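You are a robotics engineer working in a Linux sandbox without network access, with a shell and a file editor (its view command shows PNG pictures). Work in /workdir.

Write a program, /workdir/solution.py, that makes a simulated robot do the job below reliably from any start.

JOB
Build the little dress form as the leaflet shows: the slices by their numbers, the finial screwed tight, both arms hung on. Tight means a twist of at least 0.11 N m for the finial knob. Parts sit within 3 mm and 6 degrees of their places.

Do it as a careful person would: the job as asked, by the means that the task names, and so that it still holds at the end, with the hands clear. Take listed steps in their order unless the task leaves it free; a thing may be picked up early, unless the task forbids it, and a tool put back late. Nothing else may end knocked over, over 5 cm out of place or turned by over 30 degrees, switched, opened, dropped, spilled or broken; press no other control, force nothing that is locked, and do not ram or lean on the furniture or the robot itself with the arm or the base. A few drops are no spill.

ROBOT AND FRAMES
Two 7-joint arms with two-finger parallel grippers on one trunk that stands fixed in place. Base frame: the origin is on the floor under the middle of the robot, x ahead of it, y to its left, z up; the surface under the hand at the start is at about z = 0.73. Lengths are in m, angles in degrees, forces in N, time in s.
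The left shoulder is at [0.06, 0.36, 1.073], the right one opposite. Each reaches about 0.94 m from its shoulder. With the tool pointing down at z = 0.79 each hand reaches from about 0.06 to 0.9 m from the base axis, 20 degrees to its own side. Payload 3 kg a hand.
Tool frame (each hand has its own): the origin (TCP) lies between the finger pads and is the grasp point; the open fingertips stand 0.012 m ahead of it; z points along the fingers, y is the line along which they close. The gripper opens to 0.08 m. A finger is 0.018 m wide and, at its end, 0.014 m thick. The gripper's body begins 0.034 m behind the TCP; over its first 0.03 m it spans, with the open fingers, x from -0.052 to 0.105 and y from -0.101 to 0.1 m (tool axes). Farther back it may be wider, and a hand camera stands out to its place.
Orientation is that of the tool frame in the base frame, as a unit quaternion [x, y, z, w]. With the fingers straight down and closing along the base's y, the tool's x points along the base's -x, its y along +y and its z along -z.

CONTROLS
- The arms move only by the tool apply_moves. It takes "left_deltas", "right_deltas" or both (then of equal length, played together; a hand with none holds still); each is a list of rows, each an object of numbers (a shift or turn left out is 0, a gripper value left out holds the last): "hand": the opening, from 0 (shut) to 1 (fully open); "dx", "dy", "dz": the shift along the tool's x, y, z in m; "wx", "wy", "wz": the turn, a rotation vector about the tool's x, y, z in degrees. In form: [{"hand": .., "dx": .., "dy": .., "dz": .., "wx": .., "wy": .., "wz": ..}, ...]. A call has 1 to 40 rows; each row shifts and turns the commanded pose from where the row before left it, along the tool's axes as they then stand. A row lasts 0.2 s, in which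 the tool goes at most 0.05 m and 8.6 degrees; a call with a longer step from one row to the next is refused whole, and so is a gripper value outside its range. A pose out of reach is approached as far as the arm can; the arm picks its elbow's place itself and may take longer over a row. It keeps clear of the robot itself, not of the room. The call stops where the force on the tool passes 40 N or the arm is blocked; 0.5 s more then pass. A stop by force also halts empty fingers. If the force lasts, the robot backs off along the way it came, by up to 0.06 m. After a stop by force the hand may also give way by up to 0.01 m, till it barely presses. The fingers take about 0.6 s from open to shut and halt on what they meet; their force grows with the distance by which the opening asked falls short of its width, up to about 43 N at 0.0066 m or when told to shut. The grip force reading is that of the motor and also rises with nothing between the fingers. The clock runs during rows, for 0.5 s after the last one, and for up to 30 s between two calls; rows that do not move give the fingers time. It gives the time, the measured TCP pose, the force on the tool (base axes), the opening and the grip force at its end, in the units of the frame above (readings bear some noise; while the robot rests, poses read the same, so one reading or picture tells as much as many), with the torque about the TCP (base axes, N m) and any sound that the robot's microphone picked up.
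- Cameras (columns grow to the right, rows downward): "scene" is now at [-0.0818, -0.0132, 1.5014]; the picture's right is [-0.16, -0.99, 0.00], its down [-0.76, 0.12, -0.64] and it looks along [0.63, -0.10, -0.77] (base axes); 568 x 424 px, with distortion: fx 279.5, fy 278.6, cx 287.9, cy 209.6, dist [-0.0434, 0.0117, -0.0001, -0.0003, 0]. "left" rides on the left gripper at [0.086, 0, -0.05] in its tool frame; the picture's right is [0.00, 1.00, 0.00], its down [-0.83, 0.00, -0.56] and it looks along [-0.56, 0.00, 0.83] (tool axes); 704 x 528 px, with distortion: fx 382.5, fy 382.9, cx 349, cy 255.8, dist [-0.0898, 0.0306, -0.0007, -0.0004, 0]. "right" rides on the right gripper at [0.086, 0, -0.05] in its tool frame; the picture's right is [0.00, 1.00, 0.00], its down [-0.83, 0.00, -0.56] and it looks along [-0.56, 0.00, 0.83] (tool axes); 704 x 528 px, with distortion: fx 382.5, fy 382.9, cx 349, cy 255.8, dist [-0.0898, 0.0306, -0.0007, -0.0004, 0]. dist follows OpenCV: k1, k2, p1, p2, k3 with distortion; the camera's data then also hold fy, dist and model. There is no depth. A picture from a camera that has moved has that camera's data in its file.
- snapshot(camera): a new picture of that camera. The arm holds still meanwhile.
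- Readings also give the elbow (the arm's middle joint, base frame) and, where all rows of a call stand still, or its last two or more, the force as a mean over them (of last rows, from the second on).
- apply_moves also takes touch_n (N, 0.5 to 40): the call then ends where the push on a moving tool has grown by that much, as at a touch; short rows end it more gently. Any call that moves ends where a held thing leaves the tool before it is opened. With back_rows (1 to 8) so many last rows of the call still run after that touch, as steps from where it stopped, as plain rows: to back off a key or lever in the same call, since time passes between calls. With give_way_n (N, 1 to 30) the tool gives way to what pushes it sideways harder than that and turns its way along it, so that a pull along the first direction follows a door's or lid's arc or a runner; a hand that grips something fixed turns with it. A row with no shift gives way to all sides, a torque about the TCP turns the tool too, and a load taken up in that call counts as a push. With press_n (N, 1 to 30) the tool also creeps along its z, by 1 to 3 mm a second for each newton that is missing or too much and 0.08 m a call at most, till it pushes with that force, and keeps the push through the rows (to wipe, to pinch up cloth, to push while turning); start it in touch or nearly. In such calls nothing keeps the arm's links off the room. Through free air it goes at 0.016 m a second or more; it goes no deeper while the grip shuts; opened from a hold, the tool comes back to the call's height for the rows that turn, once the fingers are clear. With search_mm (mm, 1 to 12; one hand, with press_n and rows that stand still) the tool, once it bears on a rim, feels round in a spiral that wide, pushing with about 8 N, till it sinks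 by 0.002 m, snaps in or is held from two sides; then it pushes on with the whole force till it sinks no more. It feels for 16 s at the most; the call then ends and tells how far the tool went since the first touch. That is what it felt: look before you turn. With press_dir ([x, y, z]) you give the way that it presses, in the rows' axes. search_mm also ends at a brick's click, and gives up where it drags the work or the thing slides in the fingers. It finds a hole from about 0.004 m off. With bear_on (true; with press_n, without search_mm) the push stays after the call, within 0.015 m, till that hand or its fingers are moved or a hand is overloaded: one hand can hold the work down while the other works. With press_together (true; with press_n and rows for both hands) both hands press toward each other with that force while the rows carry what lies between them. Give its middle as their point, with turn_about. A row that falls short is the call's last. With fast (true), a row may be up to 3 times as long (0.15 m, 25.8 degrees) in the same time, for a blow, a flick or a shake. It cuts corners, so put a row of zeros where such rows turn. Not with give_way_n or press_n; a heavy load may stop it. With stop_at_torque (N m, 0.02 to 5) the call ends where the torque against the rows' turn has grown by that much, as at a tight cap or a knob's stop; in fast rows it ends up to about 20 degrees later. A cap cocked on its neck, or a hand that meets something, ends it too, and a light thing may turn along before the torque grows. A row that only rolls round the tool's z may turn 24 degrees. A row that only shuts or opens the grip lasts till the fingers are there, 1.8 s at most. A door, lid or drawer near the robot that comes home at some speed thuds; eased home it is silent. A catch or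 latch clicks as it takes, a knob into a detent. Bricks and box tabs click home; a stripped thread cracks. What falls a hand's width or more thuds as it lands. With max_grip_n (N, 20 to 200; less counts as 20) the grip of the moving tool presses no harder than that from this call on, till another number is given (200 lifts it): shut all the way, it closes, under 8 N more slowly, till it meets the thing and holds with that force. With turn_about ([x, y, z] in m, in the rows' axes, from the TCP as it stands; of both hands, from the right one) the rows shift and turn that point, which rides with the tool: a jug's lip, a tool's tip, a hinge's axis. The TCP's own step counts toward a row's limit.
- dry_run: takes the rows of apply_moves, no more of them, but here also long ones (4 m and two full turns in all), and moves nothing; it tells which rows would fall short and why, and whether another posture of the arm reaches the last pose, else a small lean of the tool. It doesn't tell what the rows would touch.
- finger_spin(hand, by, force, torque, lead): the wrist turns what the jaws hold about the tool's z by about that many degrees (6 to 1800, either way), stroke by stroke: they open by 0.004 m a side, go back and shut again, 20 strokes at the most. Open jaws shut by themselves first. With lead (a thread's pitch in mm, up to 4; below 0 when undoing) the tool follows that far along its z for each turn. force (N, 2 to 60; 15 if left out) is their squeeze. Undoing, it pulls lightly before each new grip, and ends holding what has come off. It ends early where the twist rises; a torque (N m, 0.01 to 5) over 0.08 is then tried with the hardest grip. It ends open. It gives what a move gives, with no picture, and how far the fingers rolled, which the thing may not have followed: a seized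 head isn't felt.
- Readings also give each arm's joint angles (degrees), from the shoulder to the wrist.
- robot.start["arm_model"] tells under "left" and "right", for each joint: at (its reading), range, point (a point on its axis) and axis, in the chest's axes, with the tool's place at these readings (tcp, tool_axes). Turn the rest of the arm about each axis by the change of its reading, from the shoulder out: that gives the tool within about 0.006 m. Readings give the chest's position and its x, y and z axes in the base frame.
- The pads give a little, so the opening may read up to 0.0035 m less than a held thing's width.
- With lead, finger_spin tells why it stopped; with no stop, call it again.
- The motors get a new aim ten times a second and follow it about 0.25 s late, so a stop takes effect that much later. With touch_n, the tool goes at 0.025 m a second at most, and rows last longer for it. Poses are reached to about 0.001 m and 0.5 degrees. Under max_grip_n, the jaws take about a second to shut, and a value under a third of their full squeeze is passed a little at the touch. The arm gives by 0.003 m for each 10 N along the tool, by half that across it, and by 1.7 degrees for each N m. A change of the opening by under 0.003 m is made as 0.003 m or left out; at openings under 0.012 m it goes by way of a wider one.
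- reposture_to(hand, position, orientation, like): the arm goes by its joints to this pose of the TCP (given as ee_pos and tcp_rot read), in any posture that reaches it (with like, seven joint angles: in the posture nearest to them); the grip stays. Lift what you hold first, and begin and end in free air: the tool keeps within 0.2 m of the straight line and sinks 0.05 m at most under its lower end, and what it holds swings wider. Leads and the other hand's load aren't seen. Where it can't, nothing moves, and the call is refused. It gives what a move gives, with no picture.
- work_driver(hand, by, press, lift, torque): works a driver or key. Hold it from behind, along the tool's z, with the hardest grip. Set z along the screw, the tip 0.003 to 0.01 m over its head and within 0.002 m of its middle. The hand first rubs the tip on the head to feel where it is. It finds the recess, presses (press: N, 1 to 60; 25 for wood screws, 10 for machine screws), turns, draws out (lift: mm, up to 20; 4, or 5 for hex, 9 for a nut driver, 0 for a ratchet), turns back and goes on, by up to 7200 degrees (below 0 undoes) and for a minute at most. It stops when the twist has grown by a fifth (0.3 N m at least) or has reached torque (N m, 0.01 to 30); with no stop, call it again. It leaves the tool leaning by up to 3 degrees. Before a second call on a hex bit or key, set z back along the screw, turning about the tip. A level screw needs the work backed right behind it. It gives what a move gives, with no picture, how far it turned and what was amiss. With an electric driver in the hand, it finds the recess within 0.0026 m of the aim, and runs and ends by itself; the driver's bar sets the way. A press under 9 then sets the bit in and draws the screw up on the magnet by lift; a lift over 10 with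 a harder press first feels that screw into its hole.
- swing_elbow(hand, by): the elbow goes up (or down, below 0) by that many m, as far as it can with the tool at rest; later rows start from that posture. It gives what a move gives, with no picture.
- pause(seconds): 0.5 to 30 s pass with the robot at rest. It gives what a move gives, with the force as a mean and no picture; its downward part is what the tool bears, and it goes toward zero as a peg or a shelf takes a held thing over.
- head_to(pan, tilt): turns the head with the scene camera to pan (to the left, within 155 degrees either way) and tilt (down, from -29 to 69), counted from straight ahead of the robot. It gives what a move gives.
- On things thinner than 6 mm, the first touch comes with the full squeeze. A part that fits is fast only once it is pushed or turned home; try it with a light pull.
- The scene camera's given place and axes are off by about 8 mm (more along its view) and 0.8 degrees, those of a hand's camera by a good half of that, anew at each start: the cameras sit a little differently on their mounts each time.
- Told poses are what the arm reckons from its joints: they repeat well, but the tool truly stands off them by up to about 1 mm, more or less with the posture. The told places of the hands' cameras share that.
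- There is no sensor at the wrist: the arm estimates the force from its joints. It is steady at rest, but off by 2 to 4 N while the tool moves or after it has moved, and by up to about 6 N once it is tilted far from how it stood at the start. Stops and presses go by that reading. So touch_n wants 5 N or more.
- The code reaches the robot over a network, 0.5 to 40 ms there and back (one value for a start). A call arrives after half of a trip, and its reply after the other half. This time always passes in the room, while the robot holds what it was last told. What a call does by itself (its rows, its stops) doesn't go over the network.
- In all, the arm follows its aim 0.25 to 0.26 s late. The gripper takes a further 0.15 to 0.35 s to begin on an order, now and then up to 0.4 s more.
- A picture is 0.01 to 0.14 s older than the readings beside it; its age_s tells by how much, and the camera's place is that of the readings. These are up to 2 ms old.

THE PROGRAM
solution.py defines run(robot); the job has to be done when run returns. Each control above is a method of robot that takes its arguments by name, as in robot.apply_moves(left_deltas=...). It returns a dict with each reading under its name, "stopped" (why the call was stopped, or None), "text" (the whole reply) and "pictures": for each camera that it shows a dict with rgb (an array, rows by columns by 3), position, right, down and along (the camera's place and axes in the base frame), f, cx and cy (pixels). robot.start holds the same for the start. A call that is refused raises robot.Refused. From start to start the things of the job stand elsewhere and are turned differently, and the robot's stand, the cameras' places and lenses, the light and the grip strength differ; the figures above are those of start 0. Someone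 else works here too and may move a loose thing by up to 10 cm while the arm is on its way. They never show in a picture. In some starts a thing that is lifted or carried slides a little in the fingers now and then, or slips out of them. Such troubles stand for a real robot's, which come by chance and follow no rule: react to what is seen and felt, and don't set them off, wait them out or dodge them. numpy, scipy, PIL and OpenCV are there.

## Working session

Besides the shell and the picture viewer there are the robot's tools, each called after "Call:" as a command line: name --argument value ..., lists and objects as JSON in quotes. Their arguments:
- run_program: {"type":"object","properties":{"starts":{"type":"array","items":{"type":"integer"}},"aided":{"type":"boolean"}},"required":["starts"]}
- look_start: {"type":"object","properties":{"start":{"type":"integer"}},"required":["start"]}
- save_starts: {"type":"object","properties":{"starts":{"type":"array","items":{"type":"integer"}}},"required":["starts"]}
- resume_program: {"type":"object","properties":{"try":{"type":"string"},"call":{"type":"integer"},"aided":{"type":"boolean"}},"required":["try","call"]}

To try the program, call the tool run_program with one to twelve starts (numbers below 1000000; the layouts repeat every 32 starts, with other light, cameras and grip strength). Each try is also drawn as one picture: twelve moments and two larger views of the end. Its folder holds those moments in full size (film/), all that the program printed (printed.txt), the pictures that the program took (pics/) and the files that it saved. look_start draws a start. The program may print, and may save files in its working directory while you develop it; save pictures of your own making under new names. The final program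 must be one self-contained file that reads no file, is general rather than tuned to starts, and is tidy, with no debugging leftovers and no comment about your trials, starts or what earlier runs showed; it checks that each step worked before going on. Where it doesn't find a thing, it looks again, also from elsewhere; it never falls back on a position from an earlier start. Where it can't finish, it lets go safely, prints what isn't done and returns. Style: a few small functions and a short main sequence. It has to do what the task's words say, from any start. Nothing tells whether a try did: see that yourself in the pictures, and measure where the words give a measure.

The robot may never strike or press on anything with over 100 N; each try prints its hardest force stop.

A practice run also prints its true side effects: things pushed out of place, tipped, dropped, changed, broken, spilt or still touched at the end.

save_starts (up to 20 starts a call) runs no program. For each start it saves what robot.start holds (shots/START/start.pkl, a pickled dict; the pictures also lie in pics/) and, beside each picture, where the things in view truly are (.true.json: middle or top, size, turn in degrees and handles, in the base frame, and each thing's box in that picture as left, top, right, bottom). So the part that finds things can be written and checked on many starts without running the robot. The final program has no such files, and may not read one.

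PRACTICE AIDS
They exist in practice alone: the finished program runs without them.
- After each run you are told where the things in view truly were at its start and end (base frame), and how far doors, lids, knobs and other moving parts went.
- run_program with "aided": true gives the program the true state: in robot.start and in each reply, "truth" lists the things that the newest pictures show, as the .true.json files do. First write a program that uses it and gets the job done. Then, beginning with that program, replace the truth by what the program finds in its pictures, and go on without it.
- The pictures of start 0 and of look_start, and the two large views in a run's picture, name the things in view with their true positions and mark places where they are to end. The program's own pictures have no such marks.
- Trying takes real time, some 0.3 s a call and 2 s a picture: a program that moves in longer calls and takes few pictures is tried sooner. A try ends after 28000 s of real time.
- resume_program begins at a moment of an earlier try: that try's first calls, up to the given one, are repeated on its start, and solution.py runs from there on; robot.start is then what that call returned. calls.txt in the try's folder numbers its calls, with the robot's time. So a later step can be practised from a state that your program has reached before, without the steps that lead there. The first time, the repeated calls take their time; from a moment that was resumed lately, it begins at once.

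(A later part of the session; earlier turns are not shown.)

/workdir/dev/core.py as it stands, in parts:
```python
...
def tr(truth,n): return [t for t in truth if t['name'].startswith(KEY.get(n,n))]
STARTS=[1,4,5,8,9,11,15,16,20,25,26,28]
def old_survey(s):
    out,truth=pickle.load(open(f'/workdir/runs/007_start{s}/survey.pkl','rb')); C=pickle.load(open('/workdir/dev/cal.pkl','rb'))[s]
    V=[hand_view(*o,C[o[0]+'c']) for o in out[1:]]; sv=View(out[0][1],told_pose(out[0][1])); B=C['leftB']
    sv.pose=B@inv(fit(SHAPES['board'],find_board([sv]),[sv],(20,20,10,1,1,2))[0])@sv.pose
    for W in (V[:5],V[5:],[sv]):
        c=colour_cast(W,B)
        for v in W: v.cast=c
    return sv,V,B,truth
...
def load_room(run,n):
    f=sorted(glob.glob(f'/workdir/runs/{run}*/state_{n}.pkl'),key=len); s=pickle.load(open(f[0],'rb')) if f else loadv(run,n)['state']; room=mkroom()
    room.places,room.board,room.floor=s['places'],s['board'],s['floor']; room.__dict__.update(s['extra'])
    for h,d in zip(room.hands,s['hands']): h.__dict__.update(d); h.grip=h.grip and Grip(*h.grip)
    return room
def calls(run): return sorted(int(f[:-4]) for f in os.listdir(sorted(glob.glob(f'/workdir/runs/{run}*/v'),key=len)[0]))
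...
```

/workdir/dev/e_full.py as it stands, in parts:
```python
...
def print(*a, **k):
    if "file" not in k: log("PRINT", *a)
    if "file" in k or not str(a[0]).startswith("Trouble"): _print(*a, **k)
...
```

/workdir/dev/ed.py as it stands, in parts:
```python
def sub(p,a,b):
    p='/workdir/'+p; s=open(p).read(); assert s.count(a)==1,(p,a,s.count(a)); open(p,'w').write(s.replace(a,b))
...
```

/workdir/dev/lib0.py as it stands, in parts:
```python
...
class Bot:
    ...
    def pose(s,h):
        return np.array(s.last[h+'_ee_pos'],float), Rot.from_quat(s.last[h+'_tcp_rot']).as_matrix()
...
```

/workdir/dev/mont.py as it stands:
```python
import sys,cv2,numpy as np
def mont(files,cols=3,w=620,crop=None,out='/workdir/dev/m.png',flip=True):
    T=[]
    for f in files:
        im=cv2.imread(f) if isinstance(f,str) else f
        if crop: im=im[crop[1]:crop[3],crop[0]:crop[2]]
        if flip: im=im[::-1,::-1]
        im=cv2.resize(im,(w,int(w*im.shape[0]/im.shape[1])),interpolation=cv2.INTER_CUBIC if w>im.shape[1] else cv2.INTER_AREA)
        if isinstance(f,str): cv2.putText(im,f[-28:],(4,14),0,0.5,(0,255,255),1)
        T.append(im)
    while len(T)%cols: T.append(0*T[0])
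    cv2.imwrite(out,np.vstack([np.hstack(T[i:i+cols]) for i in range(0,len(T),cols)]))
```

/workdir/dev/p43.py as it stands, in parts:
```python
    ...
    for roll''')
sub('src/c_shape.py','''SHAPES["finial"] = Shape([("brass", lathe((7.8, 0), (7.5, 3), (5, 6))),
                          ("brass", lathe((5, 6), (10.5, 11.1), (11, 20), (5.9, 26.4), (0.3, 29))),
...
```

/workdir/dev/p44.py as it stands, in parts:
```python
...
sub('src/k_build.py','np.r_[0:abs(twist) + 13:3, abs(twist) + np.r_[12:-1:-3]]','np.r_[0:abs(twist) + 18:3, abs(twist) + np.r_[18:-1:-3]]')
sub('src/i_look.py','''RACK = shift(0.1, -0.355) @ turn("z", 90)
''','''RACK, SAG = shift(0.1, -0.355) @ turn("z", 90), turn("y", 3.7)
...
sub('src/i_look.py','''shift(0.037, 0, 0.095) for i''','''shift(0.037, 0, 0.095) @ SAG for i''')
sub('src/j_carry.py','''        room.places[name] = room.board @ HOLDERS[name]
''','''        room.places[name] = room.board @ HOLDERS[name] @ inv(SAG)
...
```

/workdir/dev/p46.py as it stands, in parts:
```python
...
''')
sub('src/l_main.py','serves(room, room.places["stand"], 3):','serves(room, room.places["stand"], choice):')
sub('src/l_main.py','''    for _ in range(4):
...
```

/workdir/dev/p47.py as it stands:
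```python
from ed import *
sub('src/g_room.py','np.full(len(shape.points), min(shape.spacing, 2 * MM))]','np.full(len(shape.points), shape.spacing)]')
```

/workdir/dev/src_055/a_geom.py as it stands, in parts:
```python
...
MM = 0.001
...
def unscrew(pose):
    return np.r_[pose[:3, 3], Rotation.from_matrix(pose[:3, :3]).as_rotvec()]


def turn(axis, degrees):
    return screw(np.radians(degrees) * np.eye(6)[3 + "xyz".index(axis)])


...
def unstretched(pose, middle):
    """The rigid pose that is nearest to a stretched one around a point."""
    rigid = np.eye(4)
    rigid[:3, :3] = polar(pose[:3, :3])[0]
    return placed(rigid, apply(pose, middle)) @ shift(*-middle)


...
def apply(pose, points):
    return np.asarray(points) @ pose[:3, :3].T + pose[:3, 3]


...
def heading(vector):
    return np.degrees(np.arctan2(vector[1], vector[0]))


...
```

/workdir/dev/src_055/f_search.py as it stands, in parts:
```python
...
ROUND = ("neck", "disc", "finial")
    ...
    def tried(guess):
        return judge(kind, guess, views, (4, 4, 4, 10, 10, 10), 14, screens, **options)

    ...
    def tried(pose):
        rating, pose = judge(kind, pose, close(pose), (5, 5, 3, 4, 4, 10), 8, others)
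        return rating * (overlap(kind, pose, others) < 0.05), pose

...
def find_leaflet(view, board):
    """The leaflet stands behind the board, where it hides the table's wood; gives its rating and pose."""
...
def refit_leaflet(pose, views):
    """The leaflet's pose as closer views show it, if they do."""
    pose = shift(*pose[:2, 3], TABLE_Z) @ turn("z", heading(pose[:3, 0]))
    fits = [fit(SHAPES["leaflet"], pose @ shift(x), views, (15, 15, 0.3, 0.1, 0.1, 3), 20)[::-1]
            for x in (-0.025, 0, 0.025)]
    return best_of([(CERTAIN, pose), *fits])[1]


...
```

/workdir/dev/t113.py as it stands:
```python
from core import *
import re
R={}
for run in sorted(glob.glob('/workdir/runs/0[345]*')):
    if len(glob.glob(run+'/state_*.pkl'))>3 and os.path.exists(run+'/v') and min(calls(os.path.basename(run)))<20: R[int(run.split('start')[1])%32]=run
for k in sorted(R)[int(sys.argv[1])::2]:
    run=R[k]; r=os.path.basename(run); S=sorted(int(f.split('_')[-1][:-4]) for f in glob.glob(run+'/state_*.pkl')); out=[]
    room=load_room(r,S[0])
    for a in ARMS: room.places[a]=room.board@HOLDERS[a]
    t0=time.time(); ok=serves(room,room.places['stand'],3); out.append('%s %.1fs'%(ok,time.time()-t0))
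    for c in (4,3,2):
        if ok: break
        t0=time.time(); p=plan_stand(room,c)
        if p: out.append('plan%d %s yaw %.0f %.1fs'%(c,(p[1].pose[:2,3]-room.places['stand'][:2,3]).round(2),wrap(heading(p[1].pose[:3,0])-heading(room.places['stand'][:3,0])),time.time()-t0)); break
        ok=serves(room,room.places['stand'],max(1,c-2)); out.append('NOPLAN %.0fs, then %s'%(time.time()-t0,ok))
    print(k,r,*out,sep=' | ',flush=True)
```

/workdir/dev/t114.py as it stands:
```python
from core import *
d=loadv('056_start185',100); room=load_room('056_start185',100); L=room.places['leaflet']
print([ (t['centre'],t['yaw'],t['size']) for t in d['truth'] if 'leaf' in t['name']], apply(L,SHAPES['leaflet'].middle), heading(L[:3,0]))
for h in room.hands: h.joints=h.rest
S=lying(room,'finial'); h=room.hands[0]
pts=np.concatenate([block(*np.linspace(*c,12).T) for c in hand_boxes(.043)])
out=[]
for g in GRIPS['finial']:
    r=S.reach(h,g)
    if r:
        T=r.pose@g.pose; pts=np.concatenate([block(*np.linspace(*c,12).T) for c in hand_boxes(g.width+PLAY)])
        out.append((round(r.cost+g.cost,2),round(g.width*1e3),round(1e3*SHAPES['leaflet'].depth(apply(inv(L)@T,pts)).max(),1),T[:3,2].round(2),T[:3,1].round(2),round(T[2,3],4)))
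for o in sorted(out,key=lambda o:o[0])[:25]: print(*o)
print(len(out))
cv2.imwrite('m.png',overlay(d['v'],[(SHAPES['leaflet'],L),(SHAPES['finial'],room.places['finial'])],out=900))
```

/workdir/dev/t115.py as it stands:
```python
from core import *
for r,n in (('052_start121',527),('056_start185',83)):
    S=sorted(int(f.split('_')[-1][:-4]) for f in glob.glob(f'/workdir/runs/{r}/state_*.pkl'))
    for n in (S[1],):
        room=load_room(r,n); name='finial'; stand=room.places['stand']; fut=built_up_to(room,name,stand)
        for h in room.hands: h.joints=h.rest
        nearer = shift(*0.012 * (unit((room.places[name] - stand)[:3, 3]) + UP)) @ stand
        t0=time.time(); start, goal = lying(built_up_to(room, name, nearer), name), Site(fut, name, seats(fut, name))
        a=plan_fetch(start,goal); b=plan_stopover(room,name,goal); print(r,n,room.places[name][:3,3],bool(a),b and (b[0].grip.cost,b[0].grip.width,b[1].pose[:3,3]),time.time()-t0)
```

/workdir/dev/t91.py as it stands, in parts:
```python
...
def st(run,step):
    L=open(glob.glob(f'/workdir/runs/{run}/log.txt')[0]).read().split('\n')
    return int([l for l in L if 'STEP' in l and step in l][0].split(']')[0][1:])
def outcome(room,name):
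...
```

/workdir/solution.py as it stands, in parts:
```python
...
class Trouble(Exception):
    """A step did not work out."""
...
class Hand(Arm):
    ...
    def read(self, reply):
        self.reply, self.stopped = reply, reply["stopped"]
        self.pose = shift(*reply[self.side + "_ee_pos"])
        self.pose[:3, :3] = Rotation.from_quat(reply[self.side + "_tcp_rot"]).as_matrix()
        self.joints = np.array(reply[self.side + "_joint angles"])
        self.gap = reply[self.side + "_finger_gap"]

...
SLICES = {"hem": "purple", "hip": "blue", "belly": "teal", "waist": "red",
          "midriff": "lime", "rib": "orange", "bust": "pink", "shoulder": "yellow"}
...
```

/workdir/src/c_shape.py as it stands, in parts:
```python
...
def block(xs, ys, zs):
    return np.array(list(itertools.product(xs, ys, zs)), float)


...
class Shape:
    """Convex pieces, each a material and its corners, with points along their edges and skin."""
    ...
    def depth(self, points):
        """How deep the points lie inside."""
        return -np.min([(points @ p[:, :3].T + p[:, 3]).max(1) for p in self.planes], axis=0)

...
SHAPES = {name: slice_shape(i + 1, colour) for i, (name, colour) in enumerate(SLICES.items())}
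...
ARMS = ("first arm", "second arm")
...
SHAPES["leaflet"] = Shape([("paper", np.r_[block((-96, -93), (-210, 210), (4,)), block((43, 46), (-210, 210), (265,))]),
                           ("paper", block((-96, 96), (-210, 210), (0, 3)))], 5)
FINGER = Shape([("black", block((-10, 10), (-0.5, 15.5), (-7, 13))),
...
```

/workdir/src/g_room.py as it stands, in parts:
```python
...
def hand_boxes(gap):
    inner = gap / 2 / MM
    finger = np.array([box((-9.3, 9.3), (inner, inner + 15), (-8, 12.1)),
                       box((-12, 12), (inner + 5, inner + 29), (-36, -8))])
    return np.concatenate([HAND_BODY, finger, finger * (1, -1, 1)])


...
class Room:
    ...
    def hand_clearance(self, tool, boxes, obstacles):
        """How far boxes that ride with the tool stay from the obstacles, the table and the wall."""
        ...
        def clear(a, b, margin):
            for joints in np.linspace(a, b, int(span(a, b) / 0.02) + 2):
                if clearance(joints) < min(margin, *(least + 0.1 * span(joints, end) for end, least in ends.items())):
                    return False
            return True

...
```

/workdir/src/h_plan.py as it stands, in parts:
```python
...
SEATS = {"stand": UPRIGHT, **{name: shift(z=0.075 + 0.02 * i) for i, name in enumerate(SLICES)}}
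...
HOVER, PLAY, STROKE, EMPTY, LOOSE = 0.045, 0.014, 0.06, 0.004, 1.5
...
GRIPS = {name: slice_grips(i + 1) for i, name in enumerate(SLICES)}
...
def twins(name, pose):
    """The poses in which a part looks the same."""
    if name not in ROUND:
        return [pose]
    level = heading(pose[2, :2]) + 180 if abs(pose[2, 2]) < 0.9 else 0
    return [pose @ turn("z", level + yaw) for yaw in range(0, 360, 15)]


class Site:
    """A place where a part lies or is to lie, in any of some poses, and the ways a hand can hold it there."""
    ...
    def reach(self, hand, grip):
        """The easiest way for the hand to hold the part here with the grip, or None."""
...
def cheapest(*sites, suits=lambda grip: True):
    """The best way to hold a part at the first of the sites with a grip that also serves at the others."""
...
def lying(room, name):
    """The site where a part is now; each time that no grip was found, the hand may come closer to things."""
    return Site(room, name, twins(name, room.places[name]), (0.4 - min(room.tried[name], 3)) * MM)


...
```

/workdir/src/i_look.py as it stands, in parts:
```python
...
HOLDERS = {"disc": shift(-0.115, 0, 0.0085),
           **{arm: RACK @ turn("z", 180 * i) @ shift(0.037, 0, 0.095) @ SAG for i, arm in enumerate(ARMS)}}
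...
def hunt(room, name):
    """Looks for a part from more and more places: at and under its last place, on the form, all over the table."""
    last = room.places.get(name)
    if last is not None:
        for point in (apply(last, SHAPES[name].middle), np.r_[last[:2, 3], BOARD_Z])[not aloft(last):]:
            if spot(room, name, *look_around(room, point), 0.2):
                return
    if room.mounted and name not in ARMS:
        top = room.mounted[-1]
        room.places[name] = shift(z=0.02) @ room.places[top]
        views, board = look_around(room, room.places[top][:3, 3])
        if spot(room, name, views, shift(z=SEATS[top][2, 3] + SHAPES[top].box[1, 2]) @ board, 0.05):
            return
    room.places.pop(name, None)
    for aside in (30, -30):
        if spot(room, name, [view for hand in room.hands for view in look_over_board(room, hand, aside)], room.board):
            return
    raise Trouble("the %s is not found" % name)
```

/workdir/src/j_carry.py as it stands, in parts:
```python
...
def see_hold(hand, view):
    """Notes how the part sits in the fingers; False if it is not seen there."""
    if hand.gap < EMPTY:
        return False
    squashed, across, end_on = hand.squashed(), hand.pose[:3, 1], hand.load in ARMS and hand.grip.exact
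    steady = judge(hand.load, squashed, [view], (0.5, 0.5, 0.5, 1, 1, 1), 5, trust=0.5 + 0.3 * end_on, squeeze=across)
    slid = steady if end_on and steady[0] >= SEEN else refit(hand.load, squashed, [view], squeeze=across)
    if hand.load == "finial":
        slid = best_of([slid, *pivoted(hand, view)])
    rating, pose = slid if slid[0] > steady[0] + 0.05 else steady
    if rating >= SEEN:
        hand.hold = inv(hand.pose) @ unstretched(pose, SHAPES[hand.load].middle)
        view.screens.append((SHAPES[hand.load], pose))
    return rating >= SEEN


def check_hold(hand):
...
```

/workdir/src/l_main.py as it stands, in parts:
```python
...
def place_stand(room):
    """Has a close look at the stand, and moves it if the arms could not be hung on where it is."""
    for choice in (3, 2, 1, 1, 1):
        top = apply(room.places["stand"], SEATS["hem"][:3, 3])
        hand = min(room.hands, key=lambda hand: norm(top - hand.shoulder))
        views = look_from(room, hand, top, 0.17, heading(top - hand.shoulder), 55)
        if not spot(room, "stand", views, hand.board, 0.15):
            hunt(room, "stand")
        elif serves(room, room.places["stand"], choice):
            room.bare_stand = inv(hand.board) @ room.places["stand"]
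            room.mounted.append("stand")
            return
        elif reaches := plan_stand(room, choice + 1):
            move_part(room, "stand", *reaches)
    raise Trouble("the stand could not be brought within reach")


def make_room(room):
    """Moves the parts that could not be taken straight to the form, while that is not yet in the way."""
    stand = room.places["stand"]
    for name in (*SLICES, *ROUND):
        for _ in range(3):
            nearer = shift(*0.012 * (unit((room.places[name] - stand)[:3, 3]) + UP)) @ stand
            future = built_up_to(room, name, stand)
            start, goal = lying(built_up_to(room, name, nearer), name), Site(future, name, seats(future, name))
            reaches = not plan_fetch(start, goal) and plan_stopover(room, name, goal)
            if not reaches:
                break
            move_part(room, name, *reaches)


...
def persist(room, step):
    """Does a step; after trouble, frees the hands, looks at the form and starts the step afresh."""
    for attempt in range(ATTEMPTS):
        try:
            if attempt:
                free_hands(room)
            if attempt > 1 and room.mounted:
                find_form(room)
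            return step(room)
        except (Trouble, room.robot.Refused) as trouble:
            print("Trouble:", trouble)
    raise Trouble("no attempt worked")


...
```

```bash
cd /workdir/dev; cat > p48.py <<'EOF'
from ed import *
sub('src/c_shape.py','(-210, 210), (0, 3)))], 5)','(-210, 210), (0, 3)))], 3.5)')
sub('src/j_carry.py','''        hand.hold = inv(hand.pose) @ unstretched(pose, SHAPES[hand.load].middle)
''','''        hold = inv(hand.pose) @ unstretched(pose, SHAPES[hand.load].middle)
        # A picture does not tell how a round part is turned about its axis.
        spin = np.degrees(unscrew(inv(hand.hold) @ hold)[5]) * (hand.load in ROUND)
        hand.hold = hold @ turn("z", -spin)
''')
EOF
python3 p48.py; python3 t114.py; python3 t115.py; grep -l "find_leaflet" t*.py
```

```text
[([0.951, 0.05, 0.863], -81.0, [0.42, 0.193, 0.265])] [0.95 0.05 0.86] 8.760561602773127
5.36 29 1.2 [ 0.64 -0.29 -0.71] [-0.42 -0.91  0.  ] 0.7482
6.39 27 -7.6 [ 0.34  0.03 -0.94] [-0.1  1.  -0. ] 0.7487
6.42 27 -4.3 [ 0.32  0.12 -0.94] [-0.35  0.94 -0.  ] 0.7487
6.81 27 -9.3 [ 0.64  0.06 -0.77] [ 0.1 -1.   0. ] 0.7473
6.87 27 -3.1 [ 0.63 -0.11 -0.77] [-0.17 -0.99  0.  ] 0.7473
6.99 27 -6.3 [ 0.6   0.22 -0.77] [ 0.35 -0.94  0.  ] 0.7473
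7.04 27 1.3 [ 0.64 -0.29 -0.71] [-0.42 -0.91  0.  ] 0.7468
7.28 27 -5.4 [ 0.34  0.03 -0.94] [-0.1  1.  -0. ] 0.7504
7.31 27 -1.0 [ 0.32  0.12 -0.94] [-0.35  0.94 -0.  ] 0.7504
7.48 27 -10.7 [ 0.13  0.1  -0.99] [-0.13  0.99  0.09] 0.7483
7.78 27 -5.8 [ 0.36 -0.   -0.93] [-0.13  0.99 -0.05] 0.7504
7.88 27 -8.8 [ 0.64  0.06 -0.77] [ 0.1 -1.   0. ] 0.7505
7.92 27 -1.4 [ 0.63 -0.11 -0.77] [-0.17 -0.99  0.  ] 0.7505
7.95 27 -4.2 [ 0.64  0.06 -0.77] [ 0.1 -1.   0. ] 0.7467
8.03 27 -4.5 [ 0.6   0.22 -0.77] [ 0.35 -0.94  0.  ] 0.7505
8.14 27 1.3 [ 0.64 -0.29 -0.71] [-0.42 -0.91  0.  ] 0.7503
16
052_start121 84 [0.83 0.18 0.74] False (3.0, 0.029, array([0.55, 0.16, 0.75])) 7.858434200286865
056_start185 83 [0.83 0.18 0.74] False (3.15, 0.029, array([0.53, 0.17, 0.75])) 7.9052674770355225
t10.py
t14.py
```

```bash
cd /workdir/dev; cat >> t114.py <<'EOF'
g=min((g for g in GRIPS['finial'] if S.reach(h,g)),key=lambda g:g.cost+S.reach(h,g).cost); r=S.reach(h,g); T=r.pose@g.pose
pts=np.concatenate([block(*np.linspace(*c,12).T) for c in hand_boxes(g.width+PLAY)]); dep=SHAPES['leaflet'].depth(apply(inv(L)@T,pts)); i=dep.argmax()
print('tool pt',pts[i]*1e3,'leaflet pt',apply(inv(L)@T,pts[i])*1e3,'clear',room.hand_clearance(T,hand_boxes(g.width+PLAY),S.obstacles),S.margin)
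P=SHAPES['leaflet'].points; dd=norm(P-apply(inv(L)@T,pts[i]),axis=1); print(np.sort(dd)[:5]*1e3,P[np.argsort(dd)[:5]]*1e3)
EOF
python3 t114.py | tail -8
```

```text
8.14 27 1.3 [ 0.64 -0.29 -0.71] [-0.42 -0.91  0.  ] 0.7503
16
tool pt [  9.3 -36.5  12.1] leaflet pt [-87.76 160.78  16.34] clear 0.0024127059526790617 0.0004
[1.57 1.88 4.   4.55 4.61] [[-86.44 161.62  16.32]
 [-89.44 161.62  16.32]
 [-87.33 160.27  20.29]
 [-87.34 163.04  20.26]
 [-88.55 162.96  12.35]]
```

```bash
cd /workdir/dev; cat > p49.py <<'EOF'
from ed import *
sub('src/g_room.py','finger, finger * (1, -1, 1)])','finger, np.sort(finger * (1, -1, 1), axis=1)])')
EOF
python3 p49.py; python3 t114.py; python3 t115.py; cat t100.py; echo ------; cat t101.py; echo -----; cat t14.py
```

```text
[([0.951, 0.05, 0.863], -81.0, [0.42, 0.193, 0.265])] [0.95 0.05 0.86] 8.760561602773127
6.39 27 -7.6 [ 0.34  0.03 -0.94] [-0.1  1.  -0. ] 0.7487
6.42 27 -4.3 [ 0.32  0.12 -0.94] [-0.35  0.94 -0.  ] 0.7487
6.81 27 -9.3 [ 0.64  0.06 -0.77] [ 0.1 -1.   0. ] 0.7473
6.99 27 -6.3 [ 0.6   0.22 -0.77] [ 0.35 -0.94  0.  ] 0.7473
7.28 27 -5.4 [ 0.34  0.03 -0.94] [-0.1  1.  -0. ] 0.7504
7.48 27 -10.7 [ 0.13  0.1  -0.99] [-0.13  0.99  0.09] 0.7483
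7.78 27 -5.8 [ 0.36 -0.   -0.93] [-0.13  0.99 -0.05] 0.7504
7.88 27 -8.8 [ 0.64  0.06 -0.77] [ 0.1 -1.   0. ] 0.7505
7.95 27 -4.2 [ 0.64  0.06 -0.77] [ 0.1 -1.   0. ] 0.7467
8.03 27 -4.5 [ 0.6   0.22 -0.77] [ 0.35 -0.94  0.  ] 0.7505
10
tool pt [-9.3 20.5 12.1] leaflet pt [-103.23  154.59   10.56] clear 0.0014291975059137485 0.0004
[ 9.94 10.03 10.69 11.73 12.03] [[-93.61 153.22   8.49]
 [-95.71 151.79   4.55]
 [-93.6  150.44   8.52]
 [-96.   154.39   1.32]
 [-93.65 161.53   8.41]]
052_start121 84 [0.83 0.18 0.74] False (5.083333333333333, 0.027, array([0.55, 0.16, 0.75])) 7.778911113739014
056_start185 83 [0.83 0.18 0.74] False (5.083333333333333, 0.027, array([0.53, 0.17, 0.75])) 7.426582098007202
from core import *
from t91 import st,outcome
name=sys.argv[1]; rng=np.random.default_rng(int(sys.argv[2])); T0=time.time(); res=Counter()
runs=[os.path.basename(d) for d in sorted(glob.glob('/workdir/runs/05[23]_*'))]
while time.time()-T0<float(sys.argv[3]):
    run=rng.choice(runs)
    try: room=load_room(run,st(run,'mounting the '+name))
    except IndexError: continue
    for h in room.hands: h.joints=h.rest
    a,b=room.places[name][:3,3],room.places['stand'][:3,3]; sh=SHAPES[name]
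    p=a+(b-a)*rng.uniform(0,1.1)+rng.normal(0,.09 if name=='finial' else .05,3); p[2]=.75
    rests=KINDS[name][1][:2] if name in ARMS+ROUND else KINDS[name][1]
    k=rng.integers(len(rests)); P=settled(sh,shift(*p)@turn('z',rng.uniform(0,360))@rests[k]@shift(*-sh.middle),room.board)
    P=about(apply(P,sh.middle),screw(rng.normal(0,(.0005,.0005,.0007,.025,.025,0))))@P
    pts=apply(P,sh.sparse)
    if apply(inv(room.board),p)[0]<TABLE_FRONT+.01 or any((s.depth(apply(inv(q),pts))>0).any() for s,q in room.things(name)): continue
    l=apply(inv(room.places['leaflet']),p)
    if l[0]>-.1 and abs(l[1])<.22: continue
    room.places[name]=P; room.tried.clear(); t0=time.time(); o=outcome(room,name); res[o]+=1
    if 'X' in o:
        print(run,'rest',k,'board',apply(inv(room.board),p)[:2].round(3),'from stand',(p-b)[:2].round(3),o,'%.0fs'%(time.time()-t0),flush=True)
        pickle.dump((run,name,P),open('X/%s_%s_%d.pkl'%(name[:6].replace(' ',''),sys.argv[2],sum(res.values())),'wb'))
print(name,res)
------
from core import *
from t91 import st,outcome
for f in sorted(glob.glob('X/%s*.pkl'%sys.argv[1])):
    run,name,P=pickle.load(open(f,'rb')); room=load_room(run,st(run,'mounting the '+name))
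    for h in room.hands: h.joints=h.rest
    room.places[name]=P; room.tried.clear(); t0=time.time()
    p=apply(P,SHAPES[name].middle); b=room.places['stand'][:3,3]
    out=[]
    for m in (.4,-1,-2.5):
        s=Site(room,name,twins(name,P),m*MM); r=cheapest(s); out.append(bool(r))
    print(f,run,'board',apply(inv(room.board),p).round(3),'from stand',(p-b)[:2].round(3),'dir',P[:3,2].round(2),P[:3,0].round(2),out,len(pushes(room,name)),outcome(room,name),'%.0fs'%(time.time()-t0),flush=True)
-----
from core import *
I=[]
for s in STARTS:
    sv,V,B,truth=survey(s); q,P=find_leaflet(sv,B); t=tr(truth,'leaflet')
    print(s,'%.2f'%q,(inv(B)@P)[:2,3],heading(P[:3,0]).round(),(((apply(P,SHAPES['leaflet'].middle)-t[0]['centre'])*1e3).round(),t[0]['yaw']) if t else '')
    I.append(overlay(sv,[(SHAPES['leaflet'],P)],size=260,out=450))
mont(I,4,450,flip=False)
```

```bash
cd /workdir/dev; cat > t116.py <<'EOF'
from core import *
NEW=SHAPES['leaflet']; OLD=Shape([("paper", np.r_[block((-96, -93), (-210, 210), (4,)), block((43, 46), (-210, 210), (265,))]),("paper", block((-96, 96), (-210, 210), (0, 3)))], 5)
for s in STARTS:
    sv,V,B,truth=old_survey(s); t=tr(truth,'leaflet'); o=[]
    for sh in (OLD,NEW):
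        SHAPES['leaflet']=sh; t0=time.time(); q,P=find_leaflet(sv,B); P2=refit_leaflet(P,V)
        o.append('%.2f %s %s %.1f %.1fs'%(q,*[((apply(X,sh.middle)-(t[0]['centre'] if t else 0))*1e3).round() for X in (P,P2)],heading(P2[:3,0]),time.time()-t0))
    print(s,*o,sep=' | ',flush=True)
EOF
python3 t116.py; cat t91.py
```

```text
1 | 0.80 [-0. -0.  2.] [ 1. -0. -0.] -0.6 2.3s | 0.80 [-1. -0.  2.] [ 1. -0. -0.] -0.6 2.6s
4 | 0.80 [1044. -140.  863.] [1043. -141.  862.] 8.1 2.0s | 0.80 [1043. -140.  863.] [1044. -141.  862.] 8.1 2.3s
5 | 0.79 [960.  41. 864.] [960.  42. 863.] -1.7 2.3s | 0.79 [959.  41. 865.] [960.  42. 863.] -1.7 2.5s
8 | 0.78 [924. -47. 863.] [924. -46. 863.] -0.6 2.3s | 0.78 [924. -47. 863.] [924. -46. 863.] -0.6 2.4s
9 | 0.79 [1066.   37.  863.] [1065.   37.  862.] -1.9 2.3s | 0.79 [1066.   37.  864.] [1065.   37.  862.] -1.9 2.7s
11 | 0.82 [2. 0. 1.] [ 2.  1. -0.] 6.6 2.3s | 0.82 [2. 1. 2.] [ 2.  1. -0.] 6.7 2.5s
15 | 0.82 [-0. -2.  3.] [ 1. -0. -0.] 4.0 2.4s | 0.83 [-1. -2.  4.] [ 1. -0. -0.] 4.0 2.3s
16 | 0.83 [-0.  1.  2.] [ 2.  1. -0.] 5.0 2.2s | 0.83 [-1.  1.  3.] [ 2.  1. -0.] 5.0 2.4s
20 | 0.79 [-1. -3.  1.] [ 1. -1.  0.] -1.1 2.3s | 0.79 [-2. -3.  2.] [ 0. -1.  0.] -1.1 2.4s
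25 | 0.79 [953.  50. 863.] [952.  50. 862.] 8.6 2.4s | 0.79 [952.  50. 863.] [952.  50. 862.] 8.6 2.5s
26 | 0.79 [ 2. -0.  2.] [ 3. -0. -1.] -7.1 2.4s | 0.79 [ 1. -0.  2.] [ 3. -0. -1.] -7.1 2.5s
28 | 0.76 [987. 100. 860.] [1020.  100.  863.] -2.8 2.3s | 0.76 [988. 100. 860.] [1020.  100.  863.] -2.8 2.5s
from core import *
def st(run,step):
    L=open(glob.glob(f'/workdir/runs/{run}/log.txt')[0]).read().split('\n')
    return int([l for l in L if 'STEP' in l and step in l][0].split(']')[0][1:])
def outcome(room,name):
    s=''
    for _ in range(9):
        goal=Site(room,name,seats(room,name))
        if plan_fetch(lying(room,name),goal): return s+'D'
        if plan_stopover(room,name,goal): return s+'S'
        pl=plan_push(room,name)
        if not pl:
            room.tried[name]+=1; s+='r'
            if room.tried[name]>3: return s+'X'
            continue
        h,j,yaw,way=pl
        room.tried[name,yaw//45]+=1
        room.places[name]=settled(SHAPES[name],shift(*(way[-1]-way[1])[:3,3]*0.92)@room.places[name],room.board); s+='p'
    return s+'X'
if __name__=='__main__':
  for run in sys.argv[1:]:
    room=load_room(run,st(run,'mounting the finial')); rng=np.random.default_rng(0)
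    for h in room.hands: h.joints=h.rest
    S=room.places['stand']; print(run,'stand',S[:3,3],'board',room.board[:3,3],'leaflet',room.places['leaflet'][:3,3],flush=True)
    for dx in np.arange(.24,-.2,-.04):
        row=[]
        for dy in np.arange(.24,-.25,-.04):
            p=settled(SHAPES['finial'],shift(*(S[:3,3]+(dx,dy,0)))@turn('z',rng.uniform(0,360))@turn('y',rng.choice([90,77.5]))@shift(*-SHAPES['finial'].middle),room.board)
            b=apply(inv(room.board),p[:3,3]); l=apply(inv(room.places['leaflet']),p[:3,3])
            if np.hypot(dx,dy)<.078 or b[0]<TABLE_FRONT or (l[0]>-.108 and abs(l[1])<.22) or overlap('finial',p,room.things('finial'))>0: row.append('.'); continue
            room.places['finial']=p; room.tried.clear(); row.append(outcome(room,'finial'))
        print('%5.2f'%dx,' '.join('%4s'%r for r in row),flush=True)
```

```bash
cd /workdir/dev; (timeout 570 python3 t113.py 0 > o1.txt 2>&1 &  timeout 570 python3 t113.py 1 > o2.txt 2>&1; wait); cat o1.txt o2.txt | sort -n | grep -v "True [0-9.]*s$"; cat o1.txt o2.txt | wc -l
```

```text
2 | 055_start162 | False 1.4s | plan4 [-0.05 -0.01] yaw 0 2.0s
3 | 055_start163 | False 0.6s | plan4 [0. 0.] yaw 25 3.7s
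4 | 056_start196 | False 1.6s | plan4 [-0.02  0.04] yaw 25 7.3s
5 | 056_start197 | False 1.2s | plan4 [-0.04 -0.03] yaw 50 25.9s
6 | 056_start198 | False 0.7s | plan4 [-0.12 -0.14] yaw 0 6.6s
7 | 056_start199 | False 1.9s | plan4 [0.   0.04] yaw 0 4.8s
8 | 055_start168 | False 1.8s | plan4 [-0.11 -0.01] yaw 0 6.2s
9 | 056_start201 | False 0.5s | plan4 [-0.1   0.01] yaw 50 81.6s
10 | 055_start170 | False 0.8s | plan4 [-0.07 -0.02] yaw 25 8.9s
12 | 056_start172 | False 0.2s | plan4 [-0.12  0.15] yaw -25 7.0s
13 | 056_start173 | False 1.8s | plan4 [-0. -0.] yaw 25 12.1s
21 | 056_start181 | False 1.7s | plan4 [-0.05  0.  ] yaw 25 10.9s
23 | 056_start183 | False 0.7s | plan4 [-0.03 -0.09] yaw -25 14.0s
24 | 053_start152 | False 1.4s | plan4 [-0.01  0.17] yaw 0 1.6s
25 | 056_start185 | False 1.8s | plan4 [0.04 0.04] yaw -25 21.7s
28 | 053_start124 | False 0.4s | plan4 [-0.11 -0.03] yaw 25 6.0s
29 | 053_start125 | False 1.3s | plan4 [-0.03 -0.03] yaw 0 5.6s
30 | 053_start126 | False 0.2s | plan4 [-0.06 -0.02] yaw -25 7.8s
31 | 053_start127 | False 1.2s | plan4 [-0.04 -0.  ] yaw 0 3.7s
32
```

```bash
cd /workdir/dev; cat > t117.py <<'EOF'
from core import *
from t91 import st,outcome
R={}
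for run in sorted(glob.glob('/workdir/runs/0[345]*')):
    if len(glob.glob(run+'/state_*.pkl'))>17 and os.path.exists(run+'/v') and min(calls(os.path.basename(run)))<20: R[int(run.split('start')[1])%32]=run
for k in sorted(R)[int(sys.argv[1])::2]:
    r=os.path.basename(R[k]); out=[]; t0=time.time()
    for name in list(SEATS)[1:]:
        try: room=load_room(r,st(r,'mounting the '+name))
        except IndexError: continue
        for h in room.hands: h.joints=h.rest
        if name in ARMS:
            room.places[name]=room.board@HOLDERS[name]
            out.append('n%d'%bool(cheapest(Site(room,'neck',twins('neck',room.places['neck']),3*MM)) or cheapest(lying(room,'neck'))))
        room.tried.clear(); out.append(name[:3]+':'+outcome(room,name))
    room=load_room(r,st(r,'straightening')); out.append('n%d'%bool(cheapest(Site(room,'neck',twins('neck',room.places['neck']),3*MM)) or cheapest(lying(room,'neck'))))
    print(k,r,*[o for o in out if not o.endswith(':D') and o!='n1'],'%.0fs'%(time.time()-t0),flush=True)
EOF
(timeout 570 python3 t117.py 0 > o1.txt 2>&1 &  timeout 570 python3 t117.py 1 > o2.txt 2>&1; wait); cat o1.txt o2.txt | sort -n
```

```text
0 055_start160 18s
1 055_start161 20s
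2 055_start162 16s
3 055_start163 16s
4 056_start196 22s
5 056_start197 17s
6 056_start198 17s
7 056_start199 17s
8 055_start168 18s
9 056_start201 11s
10 055_start170 17s
11 055_start171 21s
12 056_start172 20s
13 056_start173 15s
14 056_start174 14s
15 056_start175 16s
16 053_start144 18s
17 052_start113 bel:S 13s
18 052_start114 16s
19 052_start115 14s
20 052_start116 18s
21 056_start181 16s
22 052_start118 17s
23 056_start183 18s
24 053_start152 20s
25 056_start185 16s
26 052_start122 16s
27 052_start123 bel:S 17s
28 046_start60 fin:S 36s
29 053_start125 18s
30 053_start126 16s
31 053_start127 20s
```

```bash
cd /workdir/dev; rm -rf X; mkdir X; sed -i "s/05\[23\]_/05[2356]_/" t100.py; (timeout 580 python3 t100.py finial 1 480 > o1.txt 2>&1 &  timeout 580 python3 t100.py "first arm" 2 450 > o2.txt 2>&1; wait); cat o1.txt o2.txt
```

```text
finial Counter({'D': 64, 'S': 16, 'pD': 1, 'ppS': 1})
first arm Counter({'D': 23, 'S': 8, 'pS': 2, 'rS': 1, 'pD': 1})
```

```bash
cd /workdir/dev; cat > p50.py <<'EOF'
from ed import *
sub('src/i_look.py','''    raise Trouble("the %s is not found" % name)
''','''    raise Trouble("the %s is not found" % name)


def find_lost(room):
    for name in SEATS:
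        if name not in room.places:
            hunt(room, name)
''')
sub('src/l_main.py','''    for choice in (3, 2, 1, 1, 1):
''','''    find_lost(room)
    for choice in (3, 2, 1, 1, 1):
''')
sub('src/l_main.py','''    stand = room.places["stand"]
    for name in (*SLICES, *ROUND):''','''    find_lost(room)
    stand = room.places["stand"]
    for name in (*SLICES, *ROUND):''')
sub('src/l_main.py','except (Trouble, room.robot.Refused) as trouble:','except (Trouble, room.robot.Refused, ValueError) as trouble:')
EOF
python3 p50.py; ./mk.sh; cd ..; awk 'length>120{print FILENAME": "FNR}' solution.py; wc -l solution.py; python3 -m pyflakes solution.py 2>&1 | head; grep -nE "print|open\(|pickle|truth|log\(" solution.py | grep -v "np.log"; python3 - <<'EOF'
import ast,re
src=open('/workdir/solution.py').read(); t=ast.parse(src)
defs=[(n.name,n.end_lineno-n.lineno+1) for n in ast.walk(t) if isinstance(n,ast.FunctionDef)]
print(len(defs),sorted(defs,key=lambda d:-d[1])[:8])
names=[n for n,_ in defs]+[x.id for n in t.body if isinstance(n,ast.Assign) for tg in n.targets for x in ast.walk(tg) if isinstance(x,ast.Name)]
print('unused',[n for n in set(names) if len(re.findall(r'\b'+n+r'\b',src))<2])
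for n in t.body:
    if isinstance(n,(ast.Import,ast.ImportFrom)):
        for a in n.names:
            k=a.asname or a.name
            if len(re.findall(r'\b'+k+r'\b',src))<2: print('unused import',k)
EOF
```

```text
2032 solution.py
python3.13: No module named pyflakes
2005:            print("Trouble:", trouble)
2032:    print("Not done: " + ", ".join(undone) if undone else "The dress form is built.")
193 [('route', 28), ('fit', 25), ('search', 24), ('plan_meeting', 22), ('take', 21), ('solutions', 21), ('calibrate', 20), ('colour_match', 20)]
unused []
```

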